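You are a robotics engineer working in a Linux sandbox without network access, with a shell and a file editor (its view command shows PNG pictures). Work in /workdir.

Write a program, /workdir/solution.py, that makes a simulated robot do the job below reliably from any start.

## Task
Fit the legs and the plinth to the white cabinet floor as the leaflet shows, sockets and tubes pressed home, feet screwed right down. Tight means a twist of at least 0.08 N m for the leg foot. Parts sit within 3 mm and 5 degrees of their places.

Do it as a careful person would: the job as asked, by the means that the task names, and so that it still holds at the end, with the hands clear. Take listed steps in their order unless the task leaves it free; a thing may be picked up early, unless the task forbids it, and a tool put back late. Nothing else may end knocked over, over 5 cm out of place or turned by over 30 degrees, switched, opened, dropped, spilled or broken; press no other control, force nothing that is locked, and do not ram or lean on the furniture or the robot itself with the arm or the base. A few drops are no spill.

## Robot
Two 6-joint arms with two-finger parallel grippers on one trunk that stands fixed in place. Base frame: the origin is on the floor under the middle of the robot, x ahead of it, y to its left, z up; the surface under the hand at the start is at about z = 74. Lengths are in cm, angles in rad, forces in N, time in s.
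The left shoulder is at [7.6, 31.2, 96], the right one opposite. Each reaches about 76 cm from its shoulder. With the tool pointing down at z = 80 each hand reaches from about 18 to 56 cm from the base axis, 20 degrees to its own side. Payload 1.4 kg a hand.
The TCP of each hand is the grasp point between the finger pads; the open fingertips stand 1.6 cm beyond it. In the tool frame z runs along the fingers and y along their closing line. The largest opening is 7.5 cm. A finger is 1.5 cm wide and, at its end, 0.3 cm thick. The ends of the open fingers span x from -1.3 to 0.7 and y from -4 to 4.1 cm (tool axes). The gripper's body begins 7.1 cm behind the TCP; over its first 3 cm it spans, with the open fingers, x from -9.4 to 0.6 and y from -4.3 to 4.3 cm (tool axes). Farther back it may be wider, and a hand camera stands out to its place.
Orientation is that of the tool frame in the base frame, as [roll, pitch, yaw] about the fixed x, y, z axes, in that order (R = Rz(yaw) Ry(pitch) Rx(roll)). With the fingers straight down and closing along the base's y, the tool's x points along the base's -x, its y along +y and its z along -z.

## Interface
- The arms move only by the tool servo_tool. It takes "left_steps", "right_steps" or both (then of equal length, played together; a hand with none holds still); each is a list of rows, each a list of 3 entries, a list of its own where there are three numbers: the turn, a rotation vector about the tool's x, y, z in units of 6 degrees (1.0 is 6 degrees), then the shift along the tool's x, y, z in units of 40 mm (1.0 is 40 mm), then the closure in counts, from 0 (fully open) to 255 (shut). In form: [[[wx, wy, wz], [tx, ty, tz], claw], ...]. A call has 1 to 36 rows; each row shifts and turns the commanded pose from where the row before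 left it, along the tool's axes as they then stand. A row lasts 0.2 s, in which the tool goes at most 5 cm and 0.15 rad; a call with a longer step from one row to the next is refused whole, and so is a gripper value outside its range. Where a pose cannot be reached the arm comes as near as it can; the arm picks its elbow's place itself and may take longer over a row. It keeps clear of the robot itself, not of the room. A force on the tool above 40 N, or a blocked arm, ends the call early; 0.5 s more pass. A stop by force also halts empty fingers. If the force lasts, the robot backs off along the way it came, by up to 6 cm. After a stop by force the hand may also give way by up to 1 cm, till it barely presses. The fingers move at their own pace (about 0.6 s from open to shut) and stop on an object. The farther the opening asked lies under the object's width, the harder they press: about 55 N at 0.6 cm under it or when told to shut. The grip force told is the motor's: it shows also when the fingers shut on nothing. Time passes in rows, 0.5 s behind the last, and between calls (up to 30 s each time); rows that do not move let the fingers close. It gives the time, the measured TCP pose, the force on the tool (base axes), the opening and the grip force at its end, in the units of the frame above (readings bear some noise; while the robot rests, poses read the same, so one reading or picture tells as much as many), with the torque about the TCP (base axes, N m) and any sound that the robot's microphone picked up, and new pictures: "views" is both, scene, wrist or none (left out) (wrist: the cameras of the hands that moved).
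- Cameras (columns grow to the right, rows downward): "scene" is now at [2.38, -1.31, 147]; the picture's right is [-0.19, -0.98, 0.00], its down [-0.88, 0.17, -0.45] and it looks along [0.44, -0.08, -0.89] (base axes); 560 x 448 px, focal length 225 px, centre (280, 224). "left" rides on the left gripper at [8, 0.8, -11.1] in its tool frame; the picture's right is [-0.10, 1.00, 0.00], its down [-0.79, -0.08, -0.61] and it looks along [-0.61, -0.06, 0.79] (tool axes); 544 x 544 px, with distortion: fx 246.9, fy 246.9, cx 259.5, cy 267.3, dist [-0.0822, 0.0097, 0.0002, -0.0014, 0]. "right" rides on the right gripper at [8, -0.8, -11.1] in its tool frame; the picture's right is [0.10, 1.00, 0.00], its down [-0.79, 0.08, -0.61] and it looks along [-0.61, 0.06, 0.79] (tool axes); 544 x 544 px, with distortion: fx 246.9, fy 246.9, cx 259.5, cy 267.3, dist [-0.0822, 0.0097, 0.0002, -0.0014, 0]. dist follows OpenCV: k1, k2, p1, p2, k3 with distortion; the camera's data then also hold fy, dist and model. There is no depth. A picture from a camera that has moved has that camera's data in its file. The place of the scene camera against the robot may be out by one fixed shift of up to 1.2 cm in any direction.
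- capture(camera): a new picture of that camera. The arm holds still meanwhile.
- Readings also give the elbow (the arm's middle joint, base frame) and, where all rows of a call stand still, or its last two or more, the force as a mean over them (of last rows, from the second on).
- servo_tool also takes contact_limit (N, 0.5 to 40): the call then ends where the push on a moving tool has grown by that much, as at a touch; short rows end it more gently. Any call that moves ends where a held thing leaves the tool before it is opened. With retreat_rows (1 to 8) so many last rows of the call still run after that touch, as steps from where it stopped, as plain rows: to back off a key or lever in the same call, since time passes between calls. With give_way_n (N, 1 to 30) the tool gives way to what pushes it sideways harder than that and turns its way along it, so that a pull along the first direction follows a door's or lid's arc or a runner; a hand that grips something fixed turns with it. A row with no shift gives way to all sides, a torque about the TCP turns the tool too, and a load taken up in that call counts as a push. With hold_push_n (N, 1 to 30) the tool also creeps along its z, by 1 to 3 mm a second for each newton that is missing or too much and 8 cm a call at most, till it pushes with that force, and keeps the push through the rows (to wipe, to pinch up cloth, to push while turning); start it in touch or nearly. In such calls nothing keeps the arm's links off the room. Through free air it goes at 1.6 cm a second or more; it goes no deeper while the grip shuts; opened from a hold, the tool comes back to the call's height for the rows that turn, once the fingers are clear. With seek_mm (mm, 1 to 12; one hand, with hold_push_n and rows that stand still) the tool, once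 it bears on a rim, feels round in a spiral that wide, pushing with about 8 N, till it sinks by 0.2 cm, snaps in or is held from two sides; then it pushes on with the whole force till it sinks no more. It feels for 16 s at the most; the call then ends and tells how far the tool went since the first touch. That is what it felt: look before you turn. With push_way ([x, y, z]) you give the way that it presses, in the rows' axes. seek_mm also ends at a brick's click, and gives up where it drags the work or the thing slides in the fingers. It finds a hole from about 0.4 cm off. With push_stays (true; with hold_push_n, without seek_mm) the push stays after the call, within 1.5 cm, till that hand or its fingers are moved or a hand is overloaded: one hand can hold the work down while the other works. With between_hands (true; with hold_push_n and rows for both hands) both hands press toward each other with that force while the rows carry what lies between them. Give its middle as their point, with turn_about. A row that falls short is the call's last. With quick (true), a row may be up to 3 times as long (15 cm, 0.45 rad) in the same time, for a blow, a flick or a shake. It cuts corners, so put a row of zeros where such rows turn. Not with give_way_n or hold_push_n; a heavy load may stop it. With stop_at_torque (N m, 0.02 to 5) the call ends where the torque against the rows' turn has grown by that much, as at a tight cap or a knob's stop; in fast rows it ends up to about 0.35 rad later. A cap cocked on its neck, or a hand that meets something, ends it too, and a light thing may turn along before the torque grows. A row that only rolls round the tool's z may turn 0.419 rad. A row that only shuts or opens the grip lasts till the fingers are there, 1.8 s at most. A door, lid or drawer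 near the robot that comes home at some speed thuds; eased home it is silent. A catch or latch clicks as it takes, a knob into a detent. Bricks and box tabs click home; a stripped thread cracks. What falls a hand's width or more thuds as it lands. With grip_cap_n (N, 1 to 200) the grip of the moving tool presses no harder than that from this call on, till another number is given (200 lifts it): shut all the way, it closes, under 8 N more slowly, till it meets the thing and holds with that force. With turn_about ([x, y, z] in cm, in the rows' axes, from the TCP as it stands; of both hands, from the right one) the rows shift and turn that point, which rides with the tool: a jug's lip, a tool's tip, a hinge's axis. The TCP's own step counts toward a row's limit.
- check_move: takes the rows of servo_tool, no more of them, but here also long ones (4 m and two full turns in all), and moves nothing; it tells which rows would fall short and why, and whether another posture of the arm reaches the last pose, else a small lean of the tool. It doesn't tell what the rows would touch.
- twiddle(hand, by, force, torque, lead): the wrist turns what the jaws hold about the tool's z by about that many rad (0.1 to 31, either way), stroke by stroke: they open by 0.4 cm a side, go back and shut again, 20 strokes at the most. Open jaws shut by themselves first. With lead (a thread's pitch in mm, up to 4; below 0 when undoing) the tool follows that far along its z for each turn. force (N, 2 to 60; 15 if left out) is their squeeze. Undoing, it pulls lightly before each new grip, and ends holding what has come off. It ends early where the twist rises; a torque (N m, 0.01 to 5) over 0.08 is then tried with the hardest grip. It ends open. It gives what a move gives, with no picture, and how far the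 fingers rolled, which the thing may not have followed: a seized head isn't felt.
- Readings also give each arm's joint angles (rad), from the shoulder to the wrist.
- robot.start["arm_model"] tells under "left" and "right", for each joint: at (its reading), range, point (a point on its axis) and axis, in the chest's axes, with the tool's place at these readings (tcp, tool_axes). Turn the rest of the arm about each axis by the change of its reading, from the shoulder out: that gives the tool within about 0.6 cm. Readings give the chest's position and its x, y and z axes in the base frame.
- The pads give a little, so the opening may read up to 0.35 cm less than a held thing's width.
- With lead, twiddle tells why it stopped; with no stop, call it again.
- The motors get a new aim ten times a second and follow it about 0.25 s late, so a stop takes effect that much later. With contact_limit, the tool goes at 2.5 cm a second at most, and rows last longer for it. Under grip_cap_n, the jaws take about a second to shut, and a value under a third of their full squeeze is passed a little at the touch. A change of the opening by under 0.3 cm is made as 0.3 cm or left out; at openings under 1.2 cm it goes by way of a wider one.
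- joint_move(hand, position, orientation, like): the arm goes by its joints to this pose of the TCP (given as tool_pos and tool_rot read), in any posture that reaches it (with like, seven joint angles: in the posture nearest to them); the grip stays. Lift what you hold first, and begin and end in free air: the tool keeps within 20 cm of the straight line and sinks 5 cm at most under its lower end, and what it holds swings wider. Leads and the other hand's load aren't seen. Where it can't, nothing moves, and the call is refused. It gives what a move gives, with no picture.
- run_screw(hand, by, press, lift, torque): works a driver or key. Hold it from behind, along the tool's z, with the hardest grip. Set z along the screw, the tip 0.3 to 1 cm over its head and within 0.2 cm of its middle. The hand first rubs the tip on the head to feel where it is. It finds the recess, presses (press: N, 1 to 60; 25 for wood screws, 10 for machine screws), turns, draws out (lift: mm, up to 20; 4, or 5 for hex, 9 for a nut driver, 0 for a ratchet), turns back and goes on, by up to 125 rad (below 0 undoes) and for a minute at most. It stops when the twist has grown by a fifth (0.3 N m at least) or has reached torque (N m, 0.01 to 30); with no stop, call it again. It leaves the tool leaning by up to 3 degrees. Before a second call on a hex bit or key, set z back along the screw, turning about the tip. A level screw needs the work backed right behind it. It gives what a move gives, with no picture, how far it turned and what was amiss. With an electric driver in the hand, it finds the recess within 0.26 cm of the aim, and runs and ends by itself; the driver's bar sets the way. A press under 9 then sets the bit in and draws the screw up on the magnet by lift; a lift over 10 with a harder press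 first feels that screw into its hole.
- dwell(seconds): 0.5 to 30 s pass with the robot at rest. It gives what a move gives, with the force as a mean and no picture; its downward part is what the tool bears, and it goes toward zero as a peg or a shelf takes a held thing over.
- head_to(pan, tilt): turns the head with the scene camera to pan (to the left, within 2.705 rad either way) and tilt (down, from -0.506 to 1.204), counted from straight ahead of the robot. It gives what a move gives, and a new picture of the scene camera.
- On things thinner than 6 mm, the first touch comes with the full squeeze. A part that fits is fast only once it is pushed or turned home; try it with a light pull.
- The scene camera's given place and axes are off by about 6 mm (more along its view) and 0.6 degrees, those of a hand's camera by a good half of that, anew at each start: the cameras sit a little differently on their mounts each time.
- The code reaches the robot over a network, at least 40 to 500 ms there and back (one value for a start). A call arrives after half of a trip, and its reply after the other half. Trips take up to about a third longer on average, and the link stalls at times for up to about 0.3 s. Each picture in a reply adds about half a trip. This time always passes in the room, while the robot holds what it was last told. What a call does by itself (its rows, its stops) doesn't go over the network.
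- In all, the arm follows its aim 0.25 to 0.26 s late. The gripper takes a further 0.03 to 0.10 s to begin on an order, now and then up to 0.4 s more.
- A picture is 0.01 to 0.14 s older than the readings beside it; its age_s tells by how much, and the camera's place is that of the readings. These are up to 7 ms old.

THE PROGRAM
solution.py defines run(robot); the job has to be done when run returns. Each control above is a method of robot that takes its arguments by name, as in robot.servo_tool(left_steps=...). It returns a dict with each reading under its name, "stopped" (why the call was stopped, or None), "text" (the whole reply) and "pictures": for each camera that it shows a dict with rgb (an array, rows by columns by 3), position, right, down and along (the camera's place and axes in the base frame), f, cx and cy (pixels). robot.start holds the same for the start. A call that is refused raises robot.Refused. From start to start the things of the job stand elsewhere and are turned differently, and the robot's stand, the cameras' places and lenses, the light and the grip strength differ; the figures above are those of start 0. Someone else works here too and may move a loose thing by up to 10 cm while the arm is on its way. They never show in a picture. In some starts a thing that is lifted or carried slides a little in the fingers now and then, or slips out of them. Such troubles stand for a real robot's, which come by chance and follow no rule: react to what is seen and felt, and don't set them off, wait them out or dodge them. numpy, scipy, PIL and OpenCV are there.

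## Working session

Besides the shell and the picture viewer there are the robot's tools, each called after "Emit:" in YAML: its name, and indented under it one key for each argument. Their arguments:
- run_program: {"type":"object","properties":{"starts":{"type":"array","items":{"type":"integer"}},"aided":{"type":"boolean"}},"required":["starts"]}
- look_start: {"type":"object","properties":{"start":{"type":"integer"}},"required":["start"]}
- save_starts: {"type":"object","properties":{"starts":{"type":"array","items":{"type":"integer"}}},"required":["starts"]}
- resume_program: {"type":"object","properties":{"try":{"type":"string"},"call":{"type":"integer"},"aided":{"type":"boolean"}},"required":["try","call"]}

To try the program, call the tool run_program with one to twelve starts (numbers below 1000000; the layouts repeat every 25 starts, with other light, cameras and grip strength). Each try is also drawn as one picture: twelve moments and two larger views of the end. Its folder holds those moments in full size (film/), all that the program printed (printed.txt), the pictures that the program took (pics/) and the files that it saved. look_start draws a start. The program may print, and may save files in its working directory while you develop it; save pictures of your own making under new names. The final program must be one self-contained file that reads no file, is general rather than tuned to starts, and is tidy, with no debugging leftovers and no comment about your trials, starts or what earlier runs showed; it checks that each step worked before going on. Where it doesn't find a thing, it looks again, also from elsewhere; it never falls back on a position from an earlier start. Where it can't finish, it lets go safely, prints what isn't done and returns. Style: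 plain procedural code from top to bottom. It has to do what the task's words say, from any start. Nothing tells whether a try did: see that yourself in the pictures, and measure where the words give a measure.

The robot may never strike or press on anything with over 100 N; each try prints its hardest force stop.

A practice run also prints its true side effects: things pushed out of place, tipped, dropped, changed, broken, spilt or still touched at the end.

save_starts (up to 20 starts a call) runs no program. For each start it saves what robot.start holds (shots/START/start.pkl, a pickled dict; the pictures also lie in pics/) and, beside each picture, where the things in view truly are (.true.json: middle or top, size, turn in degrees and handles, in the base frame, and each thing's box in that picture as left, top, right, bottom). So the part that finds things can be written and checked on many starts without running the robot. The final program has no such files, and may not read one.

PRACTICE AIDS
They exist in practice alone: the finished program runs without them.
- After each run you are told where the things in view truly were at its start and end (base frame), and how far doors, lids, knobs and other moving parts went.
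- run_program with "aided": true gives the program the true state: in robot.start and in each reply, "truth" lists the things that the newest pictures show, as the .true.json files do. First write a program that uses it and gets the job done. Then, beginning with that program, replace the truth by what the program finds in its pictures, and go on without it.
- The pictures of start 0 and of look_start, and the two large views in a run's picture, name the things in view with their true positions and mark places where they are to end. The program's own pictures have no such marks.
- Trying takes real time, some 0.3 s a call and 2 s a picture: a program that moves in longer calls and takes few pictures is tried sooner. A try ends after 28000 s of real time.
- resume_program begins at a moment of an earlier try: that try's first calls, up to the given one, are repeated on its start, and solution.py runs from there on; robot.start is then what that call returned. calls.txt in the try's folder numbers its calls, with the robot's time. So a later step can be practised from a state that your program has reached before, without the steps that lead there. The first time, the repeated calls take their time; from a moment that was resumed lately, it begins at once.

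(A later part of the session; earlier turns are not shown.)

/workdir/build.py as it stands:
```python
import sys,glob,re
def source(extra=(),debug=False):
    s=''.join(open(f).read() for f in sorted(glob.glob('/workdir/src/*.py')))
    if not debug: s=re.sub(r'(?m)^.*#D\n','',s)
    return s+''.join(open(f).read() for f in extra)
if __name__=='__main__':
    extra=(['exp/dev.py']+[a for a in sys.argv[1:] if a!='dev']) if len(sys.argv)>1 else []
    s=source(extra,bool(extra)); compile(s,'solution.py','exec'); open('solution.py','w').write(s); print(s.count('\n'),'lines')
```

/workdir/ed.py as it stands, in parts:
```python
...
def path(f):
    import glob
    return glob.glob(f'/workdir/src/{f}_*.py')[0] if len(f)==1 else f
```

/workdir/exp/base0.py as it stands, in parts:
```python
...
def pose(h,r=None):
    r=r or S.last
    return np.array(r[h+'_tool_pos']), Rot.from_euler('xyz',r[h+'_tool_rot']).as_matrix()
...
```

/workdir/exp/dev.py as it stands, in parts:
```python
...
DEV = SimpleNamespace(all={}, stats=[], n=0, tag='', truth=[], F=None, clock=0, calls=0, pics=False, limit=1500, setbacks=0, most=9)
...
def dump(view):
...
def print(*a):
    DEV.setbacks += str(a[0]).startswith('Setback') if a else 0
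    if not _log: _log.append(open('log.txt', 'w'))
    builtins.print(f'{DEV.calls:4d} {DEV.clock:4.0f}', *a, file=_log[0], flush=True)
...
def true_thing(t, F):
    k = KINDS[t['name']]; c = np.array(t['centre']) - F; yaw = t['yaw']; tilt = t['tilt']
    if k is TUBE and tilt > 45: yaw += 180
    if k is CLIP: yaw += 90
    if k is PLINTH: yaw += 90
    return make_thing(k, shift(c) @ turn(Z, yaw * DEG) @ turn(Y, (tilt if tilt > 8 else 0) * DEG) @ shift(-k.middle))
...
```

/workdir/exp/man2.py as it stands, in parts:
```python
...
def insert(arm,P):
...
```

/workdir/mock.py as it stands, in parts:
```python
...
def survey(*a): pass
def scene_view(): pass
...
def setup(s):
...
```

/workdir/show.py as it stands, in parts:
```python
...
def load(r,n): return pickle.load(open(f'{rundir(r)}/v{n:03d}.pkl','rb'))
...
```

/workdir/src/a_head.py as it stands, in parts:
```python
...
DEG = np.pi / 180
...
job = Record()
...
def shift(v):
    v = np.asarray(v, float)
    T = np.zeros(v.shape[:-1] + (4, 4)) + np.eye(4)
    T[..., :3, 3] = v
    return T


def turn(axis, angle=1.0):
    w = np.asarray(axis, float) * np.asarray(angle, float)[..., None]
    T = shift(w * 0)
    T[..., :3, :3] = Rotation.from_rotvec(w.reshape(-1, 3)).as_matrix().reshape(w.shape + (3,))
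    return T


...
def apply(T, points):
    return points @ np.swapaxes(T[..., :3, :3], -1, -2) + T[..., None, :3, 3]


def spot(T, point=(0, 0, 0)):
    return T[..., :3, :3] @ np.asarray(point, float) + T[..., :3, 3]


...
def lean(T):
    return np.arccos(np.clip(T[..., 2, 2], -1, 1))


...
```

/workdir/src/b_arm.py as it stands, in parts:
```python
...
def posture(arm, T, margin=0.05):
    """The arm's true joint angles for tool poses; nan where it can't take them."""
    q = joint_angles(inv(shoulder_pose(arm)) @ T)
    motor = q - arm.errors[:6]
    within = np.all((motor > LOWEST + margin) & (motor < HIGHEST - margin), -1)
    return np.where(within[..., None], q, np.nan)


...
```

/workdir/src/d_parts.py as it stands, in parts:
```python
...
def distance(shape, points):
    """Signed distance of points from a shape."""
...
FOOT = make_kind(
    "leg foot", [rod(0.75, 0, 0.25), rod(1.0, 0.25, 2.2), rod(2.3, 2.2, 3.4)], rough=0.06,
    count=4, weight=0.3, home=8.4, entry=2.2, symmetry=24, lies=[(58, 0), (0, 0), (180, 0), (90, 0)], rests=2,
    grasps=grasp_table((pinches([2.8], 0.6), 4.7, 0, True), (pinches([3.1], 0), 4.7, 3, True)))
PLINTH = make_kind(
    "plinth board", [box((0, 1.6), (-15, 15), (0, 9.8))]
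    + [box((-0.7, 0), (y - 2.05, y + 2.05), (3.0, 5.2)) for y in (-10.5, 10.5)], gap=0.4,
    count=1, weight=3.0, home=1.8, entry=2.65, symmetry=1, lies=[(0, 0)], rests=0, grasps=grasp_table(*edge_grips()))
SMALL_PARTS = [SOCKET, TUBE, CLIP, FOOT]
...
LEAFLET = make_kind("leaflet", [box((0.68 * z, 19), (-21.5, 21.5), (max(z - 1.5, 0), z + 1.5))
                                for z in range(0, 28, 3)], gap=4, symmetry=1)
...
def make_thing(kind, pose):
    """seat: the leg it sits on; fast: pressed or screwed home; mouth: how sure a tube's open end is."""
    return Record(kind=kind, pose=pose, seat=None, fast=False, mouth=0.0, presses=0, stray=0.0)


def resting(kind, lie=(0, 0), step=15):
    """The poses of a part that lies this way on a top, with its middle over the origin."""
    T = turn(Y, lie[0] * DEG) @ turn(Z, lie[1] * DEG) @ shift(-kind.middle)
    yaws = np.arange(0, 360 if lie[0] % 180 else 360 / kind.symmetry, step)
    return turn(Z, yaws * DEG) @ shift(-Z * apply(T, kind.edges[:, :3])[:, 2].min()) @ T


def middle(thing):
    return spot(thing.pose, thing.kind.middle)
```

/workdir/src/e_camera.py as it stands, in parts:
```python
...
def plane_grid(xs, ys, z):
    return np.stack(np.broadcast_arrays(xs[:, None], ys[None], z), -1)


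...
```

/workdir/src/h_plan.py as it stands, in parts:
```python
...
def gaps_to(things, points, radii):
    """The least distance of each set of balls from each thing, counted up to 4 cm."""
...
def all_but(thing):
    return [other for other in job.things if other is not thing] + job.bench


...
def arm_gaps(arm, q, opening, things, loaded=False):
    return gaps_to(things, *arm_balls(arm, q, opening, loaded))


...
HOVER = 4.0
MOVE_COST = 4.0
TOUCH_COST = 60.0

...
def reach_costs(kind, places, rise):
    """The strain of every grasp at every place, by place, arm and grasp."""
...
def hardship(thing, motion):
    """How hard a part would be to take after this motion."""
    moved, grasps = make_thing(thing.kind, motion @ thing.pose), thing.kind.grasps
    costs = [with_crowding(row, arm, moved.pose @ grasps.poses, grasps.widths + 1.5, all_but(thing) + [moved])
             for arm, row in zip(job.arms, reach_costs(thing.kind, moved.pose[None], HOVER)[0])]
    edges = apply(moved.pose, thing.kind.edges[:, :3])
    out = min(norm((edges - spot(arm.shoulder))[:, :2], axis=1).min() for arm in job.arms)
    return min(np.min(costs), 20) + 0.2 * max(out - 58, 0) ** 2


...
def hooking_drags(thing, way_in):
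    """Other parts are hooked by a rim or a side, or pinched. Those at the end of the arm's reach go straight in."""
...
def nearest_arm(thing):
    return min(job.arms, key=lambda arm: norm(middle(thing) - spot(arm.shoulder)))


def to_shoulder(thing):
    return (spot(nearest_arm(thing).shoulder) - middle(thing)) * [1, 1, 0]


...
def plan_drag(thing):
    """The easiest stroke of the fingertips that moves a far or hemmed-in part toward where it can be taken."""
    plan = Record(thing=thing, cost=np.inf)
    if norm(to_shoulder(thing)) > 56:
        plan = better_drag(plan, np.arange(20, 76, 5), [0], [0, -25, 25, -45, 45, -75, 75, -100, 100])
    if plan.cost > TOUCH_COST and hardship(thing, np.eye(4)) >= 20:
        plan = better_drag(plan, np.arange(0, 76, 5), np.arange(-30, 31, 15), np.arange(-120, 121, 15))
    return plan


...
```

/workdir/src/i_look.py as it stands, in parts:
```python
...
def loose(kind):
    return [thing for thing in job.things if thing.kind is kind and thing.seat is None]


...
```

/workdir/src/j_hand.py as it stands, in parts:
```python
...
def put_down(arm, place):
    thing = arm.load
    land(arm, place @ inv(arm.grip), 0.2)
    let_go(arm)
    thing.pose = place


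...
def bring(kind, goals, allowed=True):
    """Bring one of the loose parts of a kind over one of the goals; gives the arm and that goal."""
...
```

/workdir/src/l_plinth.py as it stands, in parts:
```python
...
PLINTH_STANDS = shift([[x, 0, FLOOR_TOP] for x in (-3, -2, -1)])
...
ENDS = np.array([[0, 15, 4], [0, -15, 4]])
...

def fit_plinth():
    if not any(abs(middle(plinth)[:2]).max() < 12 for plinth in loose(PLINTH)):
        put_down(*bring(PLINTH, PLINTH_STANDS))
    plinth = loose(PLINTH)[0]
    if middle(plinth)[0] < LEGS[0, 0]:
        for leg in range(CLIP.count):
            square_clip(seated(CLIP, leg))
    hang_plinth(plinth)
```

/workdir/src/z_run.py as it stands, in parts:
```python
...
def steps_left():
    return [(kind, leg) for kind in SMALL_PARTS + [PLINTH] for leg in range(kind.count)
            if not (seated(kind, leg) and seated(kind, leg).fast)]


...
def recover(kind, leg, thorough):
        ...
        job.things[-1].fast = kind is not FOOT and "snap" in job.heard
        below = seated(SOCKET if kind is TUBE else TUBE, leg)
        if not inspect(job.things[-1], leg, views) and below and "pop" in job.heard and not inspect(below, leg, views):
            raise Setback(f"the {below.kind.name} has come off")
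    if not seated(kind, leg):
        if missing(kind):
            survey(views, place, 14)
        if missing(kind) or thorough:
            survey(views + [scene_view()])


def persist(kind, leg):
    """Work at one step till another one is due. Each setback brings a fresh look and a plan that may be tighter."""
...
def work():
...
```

```bash
cd /workdir && cat mock.py mk.sh; nproc; free -g | head -2; ls shots | wc -l
```

```text
import build,pickle,json,time,sys,glob,builtins,traceback
exec(build.source(['exp/dev.py'],True))
V='-v' in sys.argv
out=[]
def print(*a):
    s=' '.join(map(str,a))
    if V: builtins.print(s)
    elif s.startswith('take'): w=s.split(); out.append(w[2][0].upper()+w[-7][0]+w[-5]+'/'+w[-1])
    elif 'hover slant' in s: out[-1]+='>'+s.split()[2]
    elif 'stroke' in s or 'fork' in s or 'drag' in s: out.append('('+' '.join(w[:3] for w in s.split()[1:] if w not in('slant','span','cost'))+')')
    elif 'Setback' in s or 'HIT' in s or 'DETOUR' in s or s.startswith('Not'): out.append('\n   '+s)
DAMPING=DAMPING*0
def motor_command(arm,q,way,effort): return q-arm.errors[:6]
def true_angles(arm,errors): return arm.motor+errors[:6]
def play(moves,picture=False):
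    for arm,c in moves.items():
        c=np.array(c); assert np.isfinite(c).all()
        c=np.clip(c,LOWEST,HIGHEST); DEV.clock+=(.2*len(command_rows(arm.command,c))+.75)/len(moves)
        arm.opening=arm.width-.08 if arm.load else 7.5*(1-arm.claw/255)
        if job.squeeze==20: arm.opening=max(arm.opening,arm.width)
        if arm.claw<255 or arm.load:
            th=job.things+job.bench; g=arm_gaps(arm,c+arm.errors[:6],arm.opening,th,bool(arm.load)).min(1)
            g0=arm_gaps(arm,c+arm.errors[:6],arm.opening,th).min(1)
            by=[f.name for f in traceback.extract_stack()[-6:-1]]
            if g0.min()<-.15 and not {'bear','press','drag_nearer'}&set(by) or g.min()<-.15 and 'travel' in by: print('HIT',th[g.argmin()].kind.name,g.min().round(1),by)
        arm.command=arm.motor=c[-1]; arm.q=true_angles(arm,arm.errors)
        if 'press' in [f.name for f in traceback.extract_stack()] and (not arm.load or '-t' not in sys.argv): job.heard+='snap'
def take_up_command(arm): pass
def holds(arm): return True
def hand_view(arm): return None
def close_look(arm,thing): return True
def look_in_hand(arm): pass
def judge_mouth(*a): return False
def survey(*a): pass
def scene_view(): pass
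def look_at(*a): pass
def fit(view,kind,pose,spread,ignore=()):
    pose=pose.copy()
    if kind is FOOT:
        pose[2,3]=9.6 if ignore[0].seat is None else max(pose[2,3]-.15,FOOT.home)
        for a in job.arms: a.reply[a.name+'_moment']=[0,0,.3*(pose[2,3]==FOOT.home)]
    else: pose[2,3]=kind.home
    return pose,.8
def plinth_note(*a): pass
def square_clip(c): pass
def see_plinth(p): p.pose=shift(Z*max(1.8-p.pose[2,3],0))@p.pose
def setup(s):
    th={}
    for f in glob.glob(f'shots/{s%25}/pics/*.true.json'):
        for t in json.load(open(f))['things']: th[(t['name'],tuple(t['centre']))]=t
    pl=[t for t in th.values() if t['name']=='plinth board'][0];F=np.array([pl['centre'][0]+.5,pl['centre'][1]+41.6,74])
    vars(job).update(robot=SimpleNamespace(start=pickle.load(open(f'shots/{s%25}/start.pkl','rb')),Refused=KeyError),heard='',rakings=0,squeeze=200,dice=np.random.default_rng(0),base=shift(-F));job.arms=[make_arm('left',1),make_arm('right',-1)]
    rng=np.random.default_rng(s)
    for a in job.arms:
        a.shoulder=shift(-F)@a.root; a.errors[:12]+=rng.normal(size=12)*ERROR_SPREAD[:12]*np.r_[np.ones(6),.3,.3,.3,.5,.5,.5]
        a.q=rest_posture(a);a.motor=a.command=a.q-a.errors[:6]
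    job.things=[true_thing(t,F) for t in th.values() if t['name'] in KINDS];job.bench=true_bench(F);DEV.clock=0
    for t in loose(FOOT):
        if lean(t.pose)>.1:
            d=middle(t)-[-8,-28.5,0];k=abs(d[:2]).argmax();a=np.arctan2(*(np.eye(2)[k]*np.sign(d[k]))[::-1])+(s>=25)*rng.normal()*.5
            t.pose=shift(middle(t)*[1,1,0])@turn(Z,a)@resting(FOOT,(58,0))[0]
    return F
if __name__=='__main__':
    for s in [int(a) for a in sys.argv[1:] if a[0]!='-'] or range(25):
        F=setup(s);out.clear();t0=time.time();n=[len(loose(k)) for k in SMALL_PARTS]
        try: work()
        except Exception: out.append('\n'+traceback.format_exc()[-700:])
        builtins.print(s,F[:2],n if n!=[4,4,2,4] else '',' '.join(out),'%.0fs/%.0f'%(time.time()-t0,DEV.clock),flush=True)
#!/bin/bash
# mock runs on two processors, condensed
L=("$@"); [ ${#L[@]} = 0 ] && L=(`seq 0 24`); n=$(( (${#L[@]}+1)/2 ))
(python3 mock.py ${L[@]:0:$n} > v/m1.txt 2>&1 & python3 mock.py ${L[@]:$n} > v/m2.txt 2>&1; wait); cat v/m1.txt v/m2.txt > v/mock.txt
sed -E "s/ \((rig|lef)[^)]*\)//g; s/ [STCFB][rl][0-9]+\/([0-9]|[12][0-9])(>[0-9]+)?\b//g; s/'//g; s/, follow, send//" v/mock.txt | uniq -c | sed -E 's/^ +1 //' | cut -c1-250 | head -${N:-80}
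2
               total        used        free      shared  buff/cache   available
Mem:               3           0           3           0           0           3
105
```

```bash
cd /workdir && cat > lay.py <<'E'
import json,glob,numpy as np,collections,pickle
L=collections.defaultdict(dict)
for d in glob.glob('shots/*'):
    s=int(d.split('/')[1])
    for f in glob.glob(d+'/pics/*.true.json'):
        for t in json.load(open(f))['things']:
            key=(t['name'],round(t['centre'][0]/1.5),round(t['centre'][1]/1.5))
            if not any(o['name']==t['name'] and np.linalg.norm(np.subtract(o['centre'],t['centre']))<1.5 for o in L[s%25].values()): L[s%25][key]=t
out={}
for k in sorted(L):
    th=list(L[k].values());pl=[t for t in th if t['name']=='plinth board'][0];F=np.array([pl['centre'][0]+.5,pl['centre'][1]+41.6,74])
    out[k]=(F,th)
pickle.dump(out,open('lay.pkl','wb'))
if __name__=='__main__':
    import cv2
    im=np.full((640,1120,3),255,np.uint8);P=lambda p:(int(560-8*p[1]),int(400-8*p[0]))
    col={'leg socket':(0,0,255),'leg tube':(0,150,0),'plinth clip':(255,0,0),'leg foot':(0,140,255),'leaflet':(0,0,0)}
    for k,(F,th) in out.items():
        print(k,F[:2],[sum(t['name']==n for t in th) for n in col],[ (np.round(np.array(t['centre'])-F)[:2].tolist(),t['yaw']) for t in th if t['name']=='leaflet'], 'far', max(round(min(np.hypot(t['centre'][0]-6,t['centre'][1]-s*30) for s in(1,-1))) for t in th if t['name'] in list(col)[:4]))
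        for t in th:
            if t['name'] in col:
                p=np.array(t['centre'])-F;cv2.circle(im,P(p),4,col[t['name']],-1 if t['tilt']>10 else 1)
    for a,b in [((-13,-15),(13,15)),((-15,-35.5),(-1,-21.5)),((-15.5,-42.4),(14.5,-40.8)),((-22,-65),(48,65))]: cv2.rectangle(im,P(a),P(b),(0,0,0))
    cv2.imwrite('v/a.png',im)
E
python3 lay.py
```

```text
0 [ 49.5 -14. ] [4, 4, 2, 4, 0] [] far 69
1 [44.5  1. ] [4, 4, 2, 4, 0] [] far 58
2 [49.5 -4. ] [4, 4, 2, 4, 0] [] far 65
3 [ 44.5 -14. ] [4, 4, 2, 4, 0] [] far 60
4 [44.5 -9. ] [4, 4, 2, 4, 0] [] far 58
5 [44.5 -9. ] [4, 4, 2, 4, 0] [] far 59
6 [ 44.5 -14. ] [4, 4, 2, 4, 0] [] far 71
7 [ 54.5 -14. ] [4, 4, 2, 4, 0] [] far 75
8 [44.5 -4. ] [4, 4, 2, 4, 0] [] far 62
9 [ 39.5 -14. ] [4, 4, 2, 4, 0] [] far 60
10 [39.5  1. ] [4, 4, 2, 4, 0] [] far 59
11 [49.5 -4. ] [4, 4, 2, 4, 0] [] far 72
12 [ 39.5 -19. ] [4, 4, 2, 4, 0] [] far 58
13 [ 39.5 -14. ] [4, 4, 2, 4, 0] [] far 53
14 [ 49.5 -14. ] [4, 4, 2, 4, 0] [] far 63
15 [44.5 -4. ] [4, 4, 2, 4, 0] [] far 62
16 [ 54.5 -14. ] [4, 4, 2, 4, 0] [] far 72
17 [ 49.5 -14. ] [4, 4, 2, 4, 0] [] far 65
18 [49.5  1. ] [4, 4, 2, 4, 0] [] far 65
19 [ 54.5 -14. ] [4, 4, 2, 4, 0] [] far 75
20 [49.5 -9. ] [4, 4, 2, 4, 0] [] far 67
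21 [ 44.5 -14. ] [4, 4, 2, 4, 0] [] far 65
22 [ 39.5 -14. ] [4, 4, 2, 3, 0] [] far 63
23 [ 44.5 -14. ] [4, 4, 2, 4, 0] [] far 66
24 [49.5 -9. ] [4, 4, 2, 4, 0] [] far 65
```

View /workdir/v/a.png

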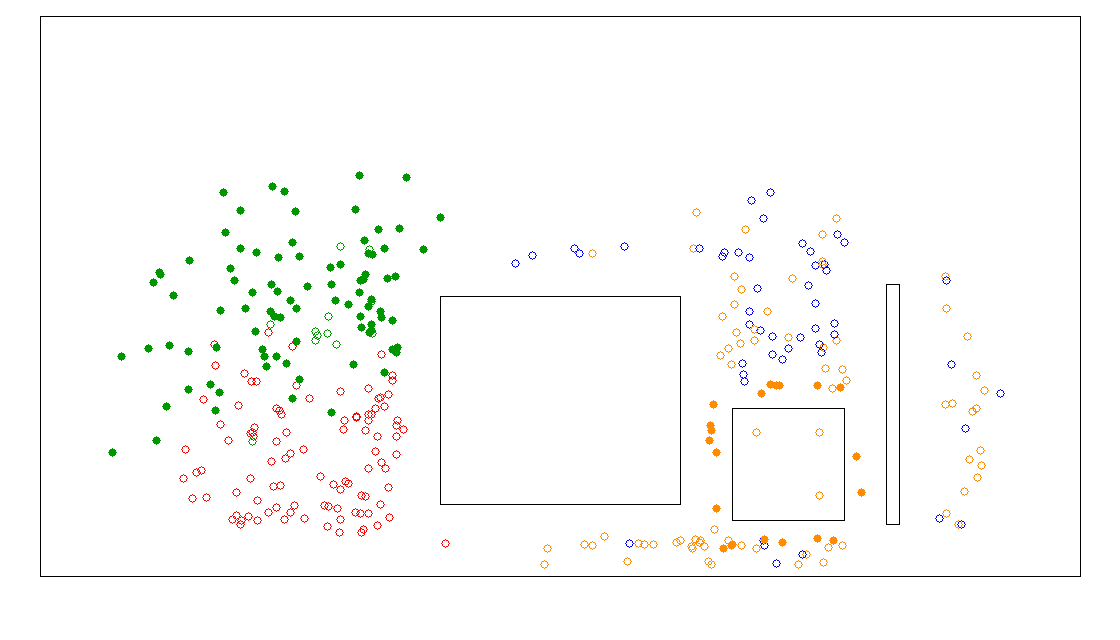

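```bash
cd /workdir && grep -ho "('lea', [^)]*)" runs/03[2-9]*/log.txt runs/04*/log.txt | sort | uniq -c | sort -k3 | awk '{printf "%s %s; ", $3,$4}'; echo; cat > mock2.py <<'E'
import sys
ARGS=sys.argv[1:]
src=open('/workdir/mock.py').read().split("if __name__")[0]
exec(src)
LAY=pickle.load(open('lay.pkl','rb'))
POOL={k.name:[(np.array(t['centre'])-F,t) for F,th in LAY.values() for t in th if t['name']==k.name] for k in SMALL_PARTS}
def setup2(s):
    F=setup(s); rng=np.random.default_rng(s+77)
    job.things=loose(PLINTH)
    job.bench.append(make_thing(LEAFLET,shift([rng.uniform(20.5,27),rng.uniform(-11,0),0])@turn(Z,rng.uniform(-6,6)*DEG)))
    for k in SMALL_PARTS:
        while len(loose(k))<k.count:
            p,t=POOL[k.name][rng.integers(len(POOL[k.name]))]
            inblock=k is FOOT and p[2]>2.2
            lying=k is FOOT and t['tilt']>10
            p=p+np.r_[rng.normal(size=2)*(0 if inblock else .7 if lying else 1.5),0]
            th=true_thing(dict(t,centre=p+F,yaw=rng.uniform(-180,180)),F)
            if lying:
                d=p-[-8,-28.5,0];j=abs(d[:2]).argmax();a=np.arctan2(*(np.eye(2)[j]*np.sign(d[j]))[::-1])+rng.normal()*.6
                th.pose=shift(p*[1,1,0])@turn(Z,a)@resting(FOOT,(58,0))[0]
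            e=apply(th.pose,k.edges[:,:3])[None]
            if norm(to_shoulder(th))>75.5 or p[0]<-20.5 or p[0]+F[0]<20.5: continue
            if gaps_to(job.things,e,0).min()<(1.5 if not lying else .3): continue
            if not inblock and gaps_to(job.bench[1:],e,0).min()<(.05 if lying else .6): continue
            job.things.append(th)
    return F
if __name__=='__main__':
    for s in [int(a) for a in ARGS if a[0]!='-']:
        F=setup2(s);out.clear();t0=time.time()
        try: work()
        except Exception: out.append('\n'+traceback.format_exc()[-700:])
        left=[(t.kind.name,middle(t).round().tolist(),round(lean(t.pose)/DEG),round(norm(to_shoulder(t)))) for k,_ in steps_left()[:1] for t in loose(k)]
        builtins.print(s,F[:2],' '.join(out),left or '','%.0fs/%.0f'%(time.time()-t0,DEV.clock),flush=True)
E
sed 's/mock.py/mock2.py/g' mk.sh > mk2.sh; chmod +x mk2.sh; export OMP_NUM_THREADS=1 OPENBLAS_NUM_THREADS=1; time N=120 ./mk2.sh `seq 1000 1035`
```

```text
19.0, -3.0); 20.0, -4.0); 21.0, -10.0); 22.0, -12.0); 22.0, -5.0); 22.0, 8.0); 22.0, 9.0); 23.0, -5.0); 24.0, -1.0); 24.0, -5.0); 24.0, 7.0); 25.0, -5.0); 25.0, 10.0); 25.0, 8.0); 26.0, -3.0); 26.0, -6.0); 26.0, 13.0); 26.0, 2.0); 26.0, 3.0); 26.0, 9.0); 27.0, -11.0); 27.0, 4.0); 27.0, 5.0); 28.0, 2.0); 28.0, 3.0); 29.0, 3.0); 
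1000 [ 49.5 -14. ] Tl50/33 (leg tub [23 19. 2.] by [-6 2.] tur 63 55 ope 0.0 16) ()  15s/1333
1001 [44.5  1. ]  14s/1313
1002 [49.5 -4. ] (pli cli [19 -1. 2.] by [-4 -1. tur 0 40 ope 0.0 17) ()  18s/1368
1003 [ 44.5 -14. ]  14s/1324
1004 [44.5 -9. ]  15s/1363
1005 [44.5 -9. ] 
      2    Setback with leg foot 4: there is no leg foot that can be taken 
   Setback with leg foot 4: there is no leg foot that can be taken Fr13/133 
   HIT leg foot -0.3 [bring, take, travel, follow, follow_together] 
   HIT leg foot -0.3 [bring, take, land, follow, follow_together] 
   HIT block -0.5 [set_part, bring, take, land, send] 
   HIT block -0.3 [set_part, bring, take, follow, follow_together]>55  15s/1221
1006 [ 44.5 -14. ]  18s/1331
1007 [ 54.5 -14. ] Tl45/33 (leg tub [19 26. 2.] by [-3 3.] tur -37 60 ope 0.0 21) () (pli cli [ 15. -48 2.] by [-1 0.] tur 0 45 ope 0.0 94) () (pli cli [ 7. -48 2.] by [-7 -7. tur 0 30 ope 0.0 22) ()  24s/1325
1008 [44.5 -4. ]  13s/1266
1009 [ 39.5 -14. ]  18s/1294
1010 [39.5  1. ]  14s/1315
1011 [49.5 -4. ]  13s/1223
1012 [ 39.5 -19. ]  17s/1361
1013 [ 39.5 -14. ]  18s/1225
1014 [ 49.5 -14. ]  13s/1265
1015 [44.5 -4. ]  15s/1327
1016 [ 54.5 -14. ] (leg tub [18 29. 2.] by [-5 2.] tur -53 55 ope 0.0 16) () (pli cli [ 22. -30 2.] by [-4 -1. tur 0 60 ope 0.0 39) () (pli cli [ 19. -30 2.] by [-8 6.] tur 0 45 ope 0.0 19) ()  21s/1370
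1017 [ 49.5 -14. ]  14s/1340
1018 [49.5  1. ] (pli cli [21 -2. 2.] by [-4 0.] tur 0 40 ope 0.0 28) () Cl45/33  16s/1312
1019 [ 54.5 -14. ] (leg tub [13 24. 2.] by [-6 1.] tur 70 50 ope 0.0 16) () Tl50/42 (leg tub [24 35. 2.] by [-7 1.] tur 0 55 ope 4.3 26) () (pli cli [ 3. -49 2.] by [-4 1.] tur 0 35 ope 0.0 33) () (pli cli [ -0. -48 2.] by [-1 -3. tur 0 20 ope 0.0 33
1020 [49.5 -9. ]  14s/1262
1021 [ 44.5 -14. ] (leg foo [-1 -37 2.] by [-4 -1. tur 0 21 ope 0.0 24) ()  20s/1355
1022 [ 39.5 -14. ]  18s/1315
1023 [ 44.5 -14. ]  16s/1273
1024 [49.5 -9. ] (pli cli [20 -9. 2.] by [-3 -2. tur 0 45 ope 0.0 17) () 
     10    Setback with leg foot 4: there is no leg foot that can be taken 
   Not done: leg foot 4, plinth board 1 [(leg foot, [18.0, -45.0, 2.0], 0, 66)] 81s/1047
1025 [ 49.5 -14. ] (leg tub [27 35. 2.] by [-5 -1. tur 54 55 ope 0.0 19) () 
   HIT leg tube -0.2 [bring, take, land, follow, follow_together]>40  15s/1302
1026 [44.5  1. ]  13s/1316
1027 [49.5 -4. ]  14s/1354
1028 [ 44.5 -14. ] (pli cli [ 17. -49 2.] by [-1 1.] tur 0 30 ope 0.0 22) ()  20s/1361
1029 [44.5 -9. ]  17s/1312
1030 [44.5 -9. ]  13s/1292
1031 [ 44.5 -14. ] (pli cli [ 15. -50 2.] by [-5 -5. tur 0 40 ope 0.0 20) ()  17s/1281
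1032 [ 54.5 -14. ]  15s/1330
1033 [44.5 -4. ]  15s/1266
1034 [ 39.5 -14. ]  14s/1226
1035 [39.5  1. ]  15s/1264
real	6m3.340s
user	10m24.225s
sys	0m19.605s
```

```bash
cd /workdir && export OMP_NUM_THREADS=1 OPENBLAS_NUM_THREADS=1; (python3 mock2.py `seq 1036 1085` > v/r1.txt 2>&1 &) ; cat > /tmp/a.py <<'E'
import sys; sys.argv=['x','-v']
exec(open('/workdir/mock2.py').read().split("if __name__=='__main__':\n    for s in [int(a) for a in ARGS")[0])
F=setup2(1024); job.leeway=0.4
t=max(loose(FOOT),key=lambda t:norm(to_shoulder(t)))
job.things=[t]+loose(PLINTH)
arm=nearest_arm(t); print(middle(t),spot(arm.shoulder))
g=t.kind.grasps
c=reach_costs(t.kind,t.pose[None],HOVER)[0][1]
ok=np.nonzero(np.isfinite(c))[0]; th=all_but(t)+[t]
G=np.minimum(*(arm_gaps(arm, posture(arm, shift(l * Z) @ t.pose@g.poses[ok], -0.1), 5.7, th) for l in (0,HOVER)))
for i in np.argsort(-G.min(0))[:4]:
    T=t.pose@g.poses[ok[i]]
    print(round(c[ok[i]],1),g.drawbacks[ok[i]],T[:3,2],T[:3,1],[(th[k].kind.name,round(G[k,i],2)) for k in np.argsort(G[:,i])[:3]])
DEV.pics=True
print(hardship(t,np.eye(4)),plan_drag(t).cost)
for d in hooking_drags(t,to_shoulder(t)):
    print(spot(d.motions[-1])[:2].round(1), '%.0f'%(30+hardship(t,d.motions[-2])-hardship(t,np.eye(4))), gaps_to(all_but(t), apply(d.motions[1:], apply(t.pose, t.kind.edges[::3, :3]) + 0.5 * Z), 0).min().round(1),end='; ')
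E
python3 /tmp/a.py
```

```text
[ 18.2  -45.02   1.7 ] [-43.5 -21.   22. ]
2.7 3 [ 0.8   0.33 -0.5 ] [-0.38  0.93  0.  ] [('plinth board', np.float64(-1.15)), ('table', np.float64(-0.62)), ('leg foot', np.float64(0.56))]
5.9 3 [ 0.76  0.31 -0.57] [-0.38  0.93  0.  ] [('plinth board', np.float64(-1.34)), ('leg foot', np.float64(0.56)), ('table', np.float64(0.71))]
7.0 0 [ 0.76  0.31 -0.57] [-0.38  0.93  0.  ] [('plinth board', np.float64(-1.47)), ('table', np.float64(-0.13)), ('leg foot', np.float64(0.56))]
3.0 0 [ 0.8   0.33 -0.5 ] [-0.38  0.93  0.  ] [('plinth board', np.float64(-1.66)), ('table', np.float64(-1.43)), ('leg foot', np.float64(0.57))]
    0.0 False [5.2 8.5] 18 inf 0 20 0 0
    0.0 False [1.1 9.9] 8 inf 0 20 0 0
    0.0 False [-10.   -0.6] 23 inf 0 20 0 0
    0.0 False [-8.8 -4.8] 5 inf 0 20 0 0
    0.0 False [-5.9 -8.1] 8 inf 0 20 0 0
    0.0 False [-2.  -9.8] 18 inf 0 20 0 0
    0.0 False [3.6 6. ] 21 inf 0 20 0 0
    0.0 False [0.8 7. ] 27 inf 0 20 0 0
    0.0 False [-7.  -0.5] 23 inf 0 20 0 0
    0.0 False [-6.1 -3.4] 7 inf 0 20 0 0
    0.0 False [-4.1 -5.6] 9 inf 0 20 0 0
    0.0 False [-1.4 -6.9] 16 inf 0 20 0 0
    0.0 False [-4.  -0.3] 25 inf 0 20 0 0
    0.0 False [-3.5 -1.9] 26 inf 0 20 0 0
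    0.0 False [-2.4 -3.2] 16 inf 0 20 0 0
    0.0 False [-0.8 -3.9] 16 inf 0 20 0 0
    0.0 False [5.2 8.5] 18 inf 0 0 -30 -120
    0.0 False [1.1 9.9] 8 inf 0 0 -30 -120
    0.0 False [-10.   -0.6] 23 inf 0 0 -30 -120
    0.0 False [-8.8 -4.8] 5 inf 0 0 -30 -120
    0.0 False [-5.9 -8.1] 8 inf 0 0 -30 -120
    0.0 False [-2.  -9.8] 18 inf 0 0 -30 -120
    0.0 False [3.6 6. ] 21 inf 0 0 -30 -120
    0.0 False [0.8 7. ] 27 inf 0 0 -30 -120
    0.0 False [-7.  -0.5] 23 inf 0 0 -30 -120
    0.0 False [-6.1 -3.4] 7 inf 0 0 -30 -120
    0.0 False [-4.1 -5.6] 9 inf 0 0 -30 -120
    0.0 False [-1.4 -6.9] 16 inf 0 0 -30 -120
    0.0 False [-4.  -0.3] 25 inf 0 0 -30 -120
    0.0 False [-3.5 -1.9] 26 inf 0 0 -30 -120
    0.0 False [-2.4 -3.2] 16 inf 0 0 -30 -120
    0.0 False [-0.8 -3.9] 16 inf 0 0 -30 -120
26.98765099407159 infTraceback (most recent call last):
  File "/tmp/a.py", line 17, in <module>
    print(spot(d.motions[-1])[:2].round(1), '%.0f'%(30+hardship(t,d.motions[-2])-hardship(t,np.eye(4))), gaps_to(all_but(t), apply(d.motions[1:], apply(t.pose, t.kind.edges[::3, :3]) + 0.5 * Z), 0).min().round(1),end='; ')
    ~~~~~^^^^^^^^^^^^^^^^^^^^^^^^^^^^^^^^^^^^^^^^^^^^^^^^^^^^^^^^^^^^^^^^^^^^^^^^^^^^^^^^^^^^^^^^^^^^^^^^^^^^^^^^^^^^^^^^^^^^^^^^^^^^^^^^^^^^^^^^^^^^^^^^^^^^^^^^^^^^^^^^^^^^^^^^^^^^^^^^^^^^^^^^^^^^^^^^^^^^^^^^^^^^^^^^^^^^^
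TypeError: print() got an unexpected keyword argument 'end'
```

```bash
cd /workdir && export OMP_NUM_THREADS=1 OPENBLAS_NUM_THREADS=1; cat > cond.sh <<'E'
#!/bin/bash
cat "$@" | sed -E "s/ \((rig|lef)[^)]*\)//g; s/ [STCFB][rl][0-9]+\/([0-9]|[1-5][0-9])(>[0-9]+)?\b//g; s/'//g; s/, follow, send//; s/ \([a-z]{3} [a-z]{3} [^)]* [0-5]?[0-9]\) \(\)/ d/g" | grep -v "HIT.* -0.[23] " | uniq -c | sed -E 's/^ +1 //' | grep -vE '^[0-9]+ \[[^]]*\]( d)* +[0-9]+s/[0-9]+$' | cut -c1-230
E
chmod +x cond.sh; timeout 570 python3 mock2.py `seq 1086 1135` > v/r2.txt 2>&1; grep -c "s/" v/r1.txt v/r2.txt; ./cond.sh v/r1.txt v/r2.txt
```

```text
v/r1.txt:33
v/r2.txt:34
1041 [ 54.5 -14. ] 
   HIT leg tube -0.4 [bring, take, land, follow, follow_together] d  17s/1352
1042 [ 49.5 -14. ] 
     DETOUR right -0.3 leg foot gap 1.1 at 21/25 [ 5. 10. 15.] [19. -5.  7.] [ 0.5  0.7 -0.2  0.4  0.  -0. ] [ 0.2  1.2 -0.7  0.3 -0.2  0.2]>45  14s/1261
1044 [ 54.5 -14. ] 
1047 [ 39.5 -14. ] 
     DETOUR right -0.2 robots trunk gap 0.7 at 38/41 [  5. -10.  14.] [-19.  -8.   6.] [ 0.4  0.3  0.4  0.5 -0.7  1. ] [ 1.   0.5  0.7  0.9 -0.3 -0.5] 
     DETOUR right -0.1 leg tube gap 1.9 at 22/27 [-19.  -8.   6.] [ 5. 11. 15.] [ 1.   0.5  0.7  0.9 -0.3 -0.5] [ 0.9  0.9 -0.5  1.2 -0.6 -1.4]>35  15s/1241
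1052 [49.5 -4. ] d 
     DETOUR right -0.3 leg foot gap 0.8 at 23/27 [ -9. -10.  16.] [19. -3.  8.] [ 0.4  0.6 -0.2  1.2  0.   0.7] [ 0.4  1.3 -0.8  0.3 -0.2  0.2]>50  17s/1355
1057 [ 54.5 -14. ] d 
     10    Setback with plinth clip 2: there is no plinth clip that can be taken 
   Not done: plinth clip 2, leg foot 1, leg foot 2, leg foot 3, leg foot 4, plinth board 1 [(plinth clip, [18.0, -49.0, 2.0], 0, 74)] 60s/551
1063 [ 39.5 -14. ] 
     DETOUR left 0.2 leg tube gap 2.2 at 30/33 [-19.  74.  30.] [-8. 54.  6.] [ 1.2  0.2 -0.2  1.3  0.   0. ] [ 0.5  0.   1.3 -0.5 -0.3  0.3]>45  19s/1291
1087 [ 39.5 -19. ] 
     DETOUR left -0.2 leg socket gap 1.8 at 44/47 [12. 23.  6.] [ -9. -10.  10.] [-0.3  1.  -0.3  0.7 -0.6 -1.8] [-1.2  1.  -0.4  0.1  0.4 -0.3]>55  17s/1235
1096 [ 44.5 -14. ] 
     DETOUR right 0.1 leg foot gap 1.8 at 41/42 [  5. -10.  16.] [-18. -27.   7.] [ 0.1  0.8 -0.5  1.2 -0.   0.6] [-1.   0.4  0.8  0.7  0.5  1.4]>25  14s/1214
1098 [ 44.5 -14. ] 
     DETOUR right -0.6 robots trunk gap 0.8 at 19/24 [ -9. -10.  16.] [-18. -34.   6.] [ 0.1  0.3  0.3  1.  -0.   0.8] [-0.7  0.   1.4 -0.7  0.  -0.3] 
     DETOUR right -0.5 leg foot gap 1.5 at 20/35 [-18. -34.   6.] [-9. 11. 16.] [-0.7  0.   1.4 -0.7  0.  -0.3] [ 0.5  0.5 -0.   1.1  0.2  1.6]>10  16s/1366
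1103 [ 44.5 -14. ] 
     DETOUR right 0.0 leg foot gap 2.1 at 48/50 [ 5. 10. 15.] [-19. -22.   7.] [ 0.6  0.7 -0.2  0.6 -0.1  0.2] [-1.   0.4  0.9  0.6  0.6  1. ] 
     DETOUR right -0.0 leg tube gap 2.0 at 30/33 [-19. -22.   7.] [ -9. -10.  16.] [-1.   0.4  0.9  0.6  0.6  1. ] [ 0.2  0.   0.6  0.6 -0.1  0.2]>20  15s/1265
1104 [44.5 -9. ] 
     DETOUR right -0.2 leg foot gap 2.0 at 31/33 [-25. -52.  30.] [-19. -28.   7.] [-1.2  0.2 -0.2  1.3  0.   0. ] [-1.   0.4  0.9  0.5  0.6  1.1] 
     DETOUR right -0.1 leg tube gap 2.0 at 30/33 [-19. -28.   7.] [ -9. -11.  16.] [-1.   0.4  0.9  0.5  0.6  1.1] [ 0.3  0.1  0.5  0.7 -0.1  0.3]>20  14s/1263
```

```bash
cd /workdir && sed -n 1,119p src/i_look.py | grep -v "#D$" | sed -n 18,119p; grep -n "def find_plinth" -A32 src/g_find.py
```

```text
                    cv2.circle(view.free, pixel.astype(int).tolist(), int((radius + 2) * view.lens[0, 0] / depth), 0, -1)
    return view


def scene_view():
    for arm in job.arms:
        park(arm)
    picture = job.robot.capture(camera="scene")["pictures"]["scene"]
    return chart(mask_arms(make_view(picture, job.base @ given_camera(picture))))


def find_work_frame():
    for arm in job.arms:
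        follow(arm, swing_path(arm.q, rest_posture(arm)), rest=0)
    for pan, tilt in [(-0.1, 1.05), (0.3, 0.9), (-0.5, 0.9), (0, 1.2)]:
        job.robot.head_to(pan=pan, tilt=tilt)
        job.robot.dwell(seconds=0.5)
        picture = job.robot.capture(camera="scene")["pictures"]["scene"]
        floor = find_floor(make_view(picture, given_camera(picture)))
        if floor is not None:
            job.base = inv(floor)
            for arm in job.arms:
                arm.shoulder = job.base @ arm.root
            return
    raise Setback("the cabinet floor is not in sight")


def calibrate_arm(arm):
    """Look at the floor's holes from several sides, to learn where the hand truly is."""
    side, views = arm.side, []
    for place, slant, sideways, roll in [
            ([-2, 4 * side, 22], 10, 0, 0), ([-4, 0, 16], 20, 15 * side, 60 * side),
            ([-4, 0, 16], 20, -15 * side, -60 * side), ([-4, 6 * side, 14], 40, 0, 0),
            ([0, 0, 26], 5, 0, 0), ([0, -4 * side, 20], 15, 0, 30), ([-2, 0, 18], 15, 0, -30)]:
        inward, more = unit((spot(arm.shoulder) - place) * [1, 1, 0]), np.arange(20)
        postures = posture(arm, aimed(arm, place + np.outer(more, inward), slant + 2 * more, sideways, roll))
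        postures = postures[postures[:, 2] > STRETCHED + 0.15]
        if len(postures) and len(views) < 4:
            follow(arm, swing_path(arm.q, postures[0]), picture=True)
            view = hand_view(arm)
            if view.holes >= SURE_HOLES:
                views.append(chart(mask_arms(view)))
    follow(arm, swing_path(arm.q, raised(arm, arm.q, 22, 4)), rest=0)
    follow(arm, swing_path(arm.q, rest_posture(arm)), rest=0)
    if len(views) < 2:
        raise Setback(f"the {arm.name} hand's camera does not find the floor's holes")
    return views


def outlooks(arm):
    """Postures, new ones each time and clear of all that is known, from which the hand's camera sees the table."""
    bearing, out, height, slant, roll = job.dice.uniform([-1.1, 24, 8, -20, -80], [1.1, 68, 25, 45, 80], (4000, 5)).T
    places = np.c_[spot(arm.shoulder)[:2] + np.c_[np.cos(bearing), np.sin(bearing)] * out[:, None], height]
    postures = posture(arm, aimed(arm, places, slant, 0, roll), 0.2)
    postures = postures[postures[:, 2] > STRETCHED]
    return postures[arm_gaps(arm, postures, 7.5, job.things + job.bench).min(0) > 3]


def sight_worth(view, pose, points, normals, near):
    """How well a camera at a pose sees small faces that should be seen from this near."""
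    way = spot(pose) - points
    facing = np.sum(unit(way) * normals, 1)
    worth = np.clip((1.4 * facing - 0.4) * (near / norm(way, axis=1)) ** 2, 0, 0.6)
    return worth * (sample(view.free, project(view, points + 2 * np.array([X, -X, Y, -Y])[:, None], pose)).min(0) > 0.99)


def look_at(points, normals, near, views, most):
    """Add views from the hands till the points are seen well, each from two sides."""
    def seen(view, pose):
        stand_in = Record(**{**vars(view), "pose": pose})
        return sight_worth(view, pose, points, normals, near) * in_sight(stand_in, points, small)

    small = [thing for thing in job.things if thing.kind is not PLINTH and thing.seat is None]
    need = np.maximum(1 - sum(seen(view, view.pose) for view in views), np.zeros(len(points)))
    options = [Record(arm=arm, q=q, pose=tool_pose(arm, q) @ arm.mount, checked=False)
               for arm in job.arms if not arm.load for q in outlooks(arm)]
    worth = np.array([sight_worth(option.arm.sample_view, option.pose, points, normals, near) for option in options])
    eyes, chosen = np.array([spot(option.pose) for option in options]), []
    while len(chosen) < most:
        gains = np.minimum(worth, need) @ need
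        best = options[gains.argmax()]
        if gains.max() < 0.1 + 0.008 * len(points):
            break
        if best.checked:
            chosen.append(best)
            need = np.maximum(need - worth[gains.argmax()], 0)
            worth[norm(eyes - spot(best.pose), axis=1) < 7] = 0
        else:
            best.checked = True
            worth[gains.argmax()] = seen(best.arm.sample_view, best.pose)
    for option in sorted(chosen, key=lambda option: (option.arm.side, -option.arm.side * option.q[0])):
        ready_fingers(option.arm, 7.5)
        travel(option.arm, tool_pose(option.arm, option.q), picture=True)
        views.append(chart(mask_arms(hand_view(option.arm))))


def table_in_reach():
    grid = MAP[::15, ::15][job.table_top[::15, ::15]] + 0.5 * Z
    in_reach = np.min([norm(grid - spot(arm.shoulder), axis=1) for arm in job.arms], 0) < 80
    return grid[in_reach & (grid[:, 0] < 32) & (abs(grid[:, 1]) < 58)]


168:def find_plinth(views):
169-    """The green board is found by its colour, and its front by the dark slots."""
170-    pose = find_large(views, PLINTH, lambda light, warm, red: (-0.04 - red) / 0.04, range(0, 180, 15))
171-    if pose is None:
172-        return None
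173-    slots = np.array([[-0.7, y + dy, z] for y in (-10.5, 10.5) for dy in (-1, 0, 1) for z in (3.7, 4.5)])
174-    poses, darkness = [pose, pose @ shift(1.6 * X) @ turn(Z, np.pi)], [0, 0]
175-    for view in views:
176-        side = int(spot(inv(pose), spot(view.pose))[0] > 0.8)
177-        facing = -unit(spot(inv(poses[side]), spot(view.pose)))[0]
178-        darkness[side] += facing * darker(view, apply(poses[side], slots), apply(poses[side], slots + [0.7, 0, 3.5]))
179-    return poses[np.argmax(darkness)]
180-
181-
182-def part_signs(view, ignore=()):
183-    """For each cell: above zero where a small part shows, below where none does."""
184-    board, (light, warm, _) = widened(view.board, 0.5), np.float32(view.looks)
185-    around = [cv2.morphologyEx(light * mask, cv2.MORPH_CLOSE, np.ones((45, 45))) for mask in (board, ~board)]
186-    dark = np.log(np.where(board, *around) / light)
187-    sign = np.clip((0.075 + 0.2 * dark - warm) / 0.07, -1, 1)
188-    sign[board] = np.minimum(sign, np.clip((dark - 0.2) / 0.12, -1, 1))[board]
189-    known = np.zeros(sign.shape, bool)
190-    for thing in job.bench[3:] + job.things:
191-        mask = silhouette(view, thing.kind.shape, thing.pose)
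192-        if thing.kind is BLOCK:
193-            sign[(mask > 0) & (sign < 0)] *= 0.3
194-        elif thing not in ignore:
195-            known |= widened(mask, 0.3 + 0.02 * thing.kind.size)
196-    view.unexplained = np.float16(np.sqrt(view.weight) * ~known)
197-    beyond = silhouette(view, job.bench[0].kind.shape, np.eye(4)) == 0
198-    return np.float32(np.where(known | beyond, np.minimum(sign, 0), sign) * view.weight)
199-
200-
```

```bash
cd /workdir && cat > /tmp/p.py <<'E'
import sys; sys.path.insert(0,'/workdir'); from ed import *
sub('l','''def fit_plinth():''','''def make_way(parts):
    """Stand the plinth elsewhere on the table, if it keeps the hands from all of these parts."""
    if not parts or not loose(PLINTH) or any(hardship(part, np.eye(4)) < AWKWARD for part in parts):
        return
    plinth = loose(PLINTH)[0]
    ways = np.concatenate([middle(part) + np.outer(np.linspace(0, 0.6, 20), to_shoulder(part)) for part in parts])
    grid = plane_grid(np.arange(-12, 13, 4), np.arange(-60, 61, 3), 0).reshape(-1, 3)
    places = np.vstack([plinth.pose[None], (shift(grid)[:, None] @ resting(PLINTH, step=30)).reshape(-1, 4, 4)])
    bases = apply(places, np.linspace(*ENDS * [1, 1.1, 0], 12))
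    off_the_ways = norm(bases[:, :, None] - ways, axis=-1).min((1, 2)) > 9
    free = (gaps_to(all_but(plinth)[:-len(job.bench)] + job.bench[1:], bases, 3).min(0) > 3.5)
    places = places[off_the_ways & free & (distance(job.bench[0].kind.shape, bases).max(1) < 0.1)]
    if len(places) and not off_the_ways[0]:
        onward = (reach_costs(PLINTH, places, HOVER) + reach_costs(PLINTH, PLINTH_STANDS, HOVER).min(0)).min((1, 2))
        put_down(*bring(PLINTH, places[onward <= max(onward.min(), 12)]))


def fit_plinth():''')
sub('l','all_but(plinth)[:-len(job.bench)] + job.bench[1:], bases, 3).min(0) > 3.5)','[other for other in all_but(plinth) if other is not job.bench[0]], bases, 3).min(0) > 3.5')
sub('l','free = (gaps_to(','free = gaps_to(')
sub('h','TOUCH_COST = 60.0','AWKWARD = 20.0\nTOUCH_COST = 60.0')
sub('h','min(np.min(costs), 20) +','min(np.min(costs), AWKWARD) +')
sub('h','''    if plan.cost > TOUCH_COST and hardship(thing, np.eye(4)) >= 20:''','''    if plan.cost > TOUCH_COST and thing.kind is not PLINTH and hardship(thing, np.eye(4)) >= AWKWARD:''')
sub('z','''            survey(views + [scene_view()])
''','''            survey(views + [scene_view()])
        if thorough:
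            make_way(loose(kind))
''')
E
python3 /tmp/p.py; export OMP_NUM_THREADS=1; python3 mock2.py -v 1024 1057 | grep -v "^ *\(land\|[0-9]*N\|shut\|SET\|v-1\|stroke\|hover\|tips\|clear\|bear\)" | grep -A16 "Setback" | cut -c1-170 | uniq | head -70
```

```text
Setback with leg foot 4: there is no leg foot that can be taken
take plinth board [ -0. -42.   5.] right slant 10 moves 1 cost 6
take leg foot [ 18. -45.   2.] right slant 45 moves 1 cost 11
take plinth board [ -8. -54.   5.] right slant 10 moves 1 cost 6
  fork right 15 60 1.9 cost 3.4
  fork left 10 60 1.9 cost 3.0
All parts are fitted.
1024 [49.5 -9. ]   41s/1348
take leg socket [-16.  32.   2.] right slant 30 moves 1 cost 11
take leg socket [-8. 28.  2.] right slant 35 moves 1 cost 12
take leg socket [ 0. 25.  2.] right slant 40 moves 1 cost 13
take leg socket [-12.  43.   2.] left slant 5 moves 1 cost 9
take leg tube [-3. 51.  2.] left slant 0 moves 2 cost 20
take leg tube [-10.  36.   2.] right slant 45 moves 1 cost 12
take leg tube [11. 32.  2.] left slant 45 moves 2 cost 22
take leg tube [-8.  0.  3.] right slant 45 moves 1 cost 11
take leg tube [19. 34.  2.] left slant 50 moves 2 cost 42
--
Setback with plinth clip 2: there is no plinth clip that can be taken
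take plinth board [ -0. -42.   5.] right slant 25 moves 1 cost 9
drag plinth clip [ 18. -49.   2.] by [-4.  2.] turn 0 slant 55 opening 7.2 cost 55
    pinched 0.0
    dragged 
drag plinth clip [ 15. -47.   2.] by [-4.  5.] turn 0 slant 45 opening 0.0 cost 7
    pinched 0.0
    dragged 
take plinth clip [ 11. -43.   2.] right slant 40 moves 2 cost 26
take plinth clip [-8.  0.  4.] left slant 45 moves 1 cost 12
take leg foot [-20. -32.   2.] right slant 25 moves 1 cost 7
take leg foot [-20. -21.   2.] right slant 40 moves 1 cost 8
take leg foot [  5. -36.   2.] right slant 30 moves 1 cost 7
take leg foot [ -7. -19.   2.] right slant 2 moves 1 cost 14
take plinth board [ -8. -54.   5.] right slant 25 moves 1 cost 7
  fork right 25 60 1.5 cost 6.0
  fork left 18 70 1.5 cost 4.7
```

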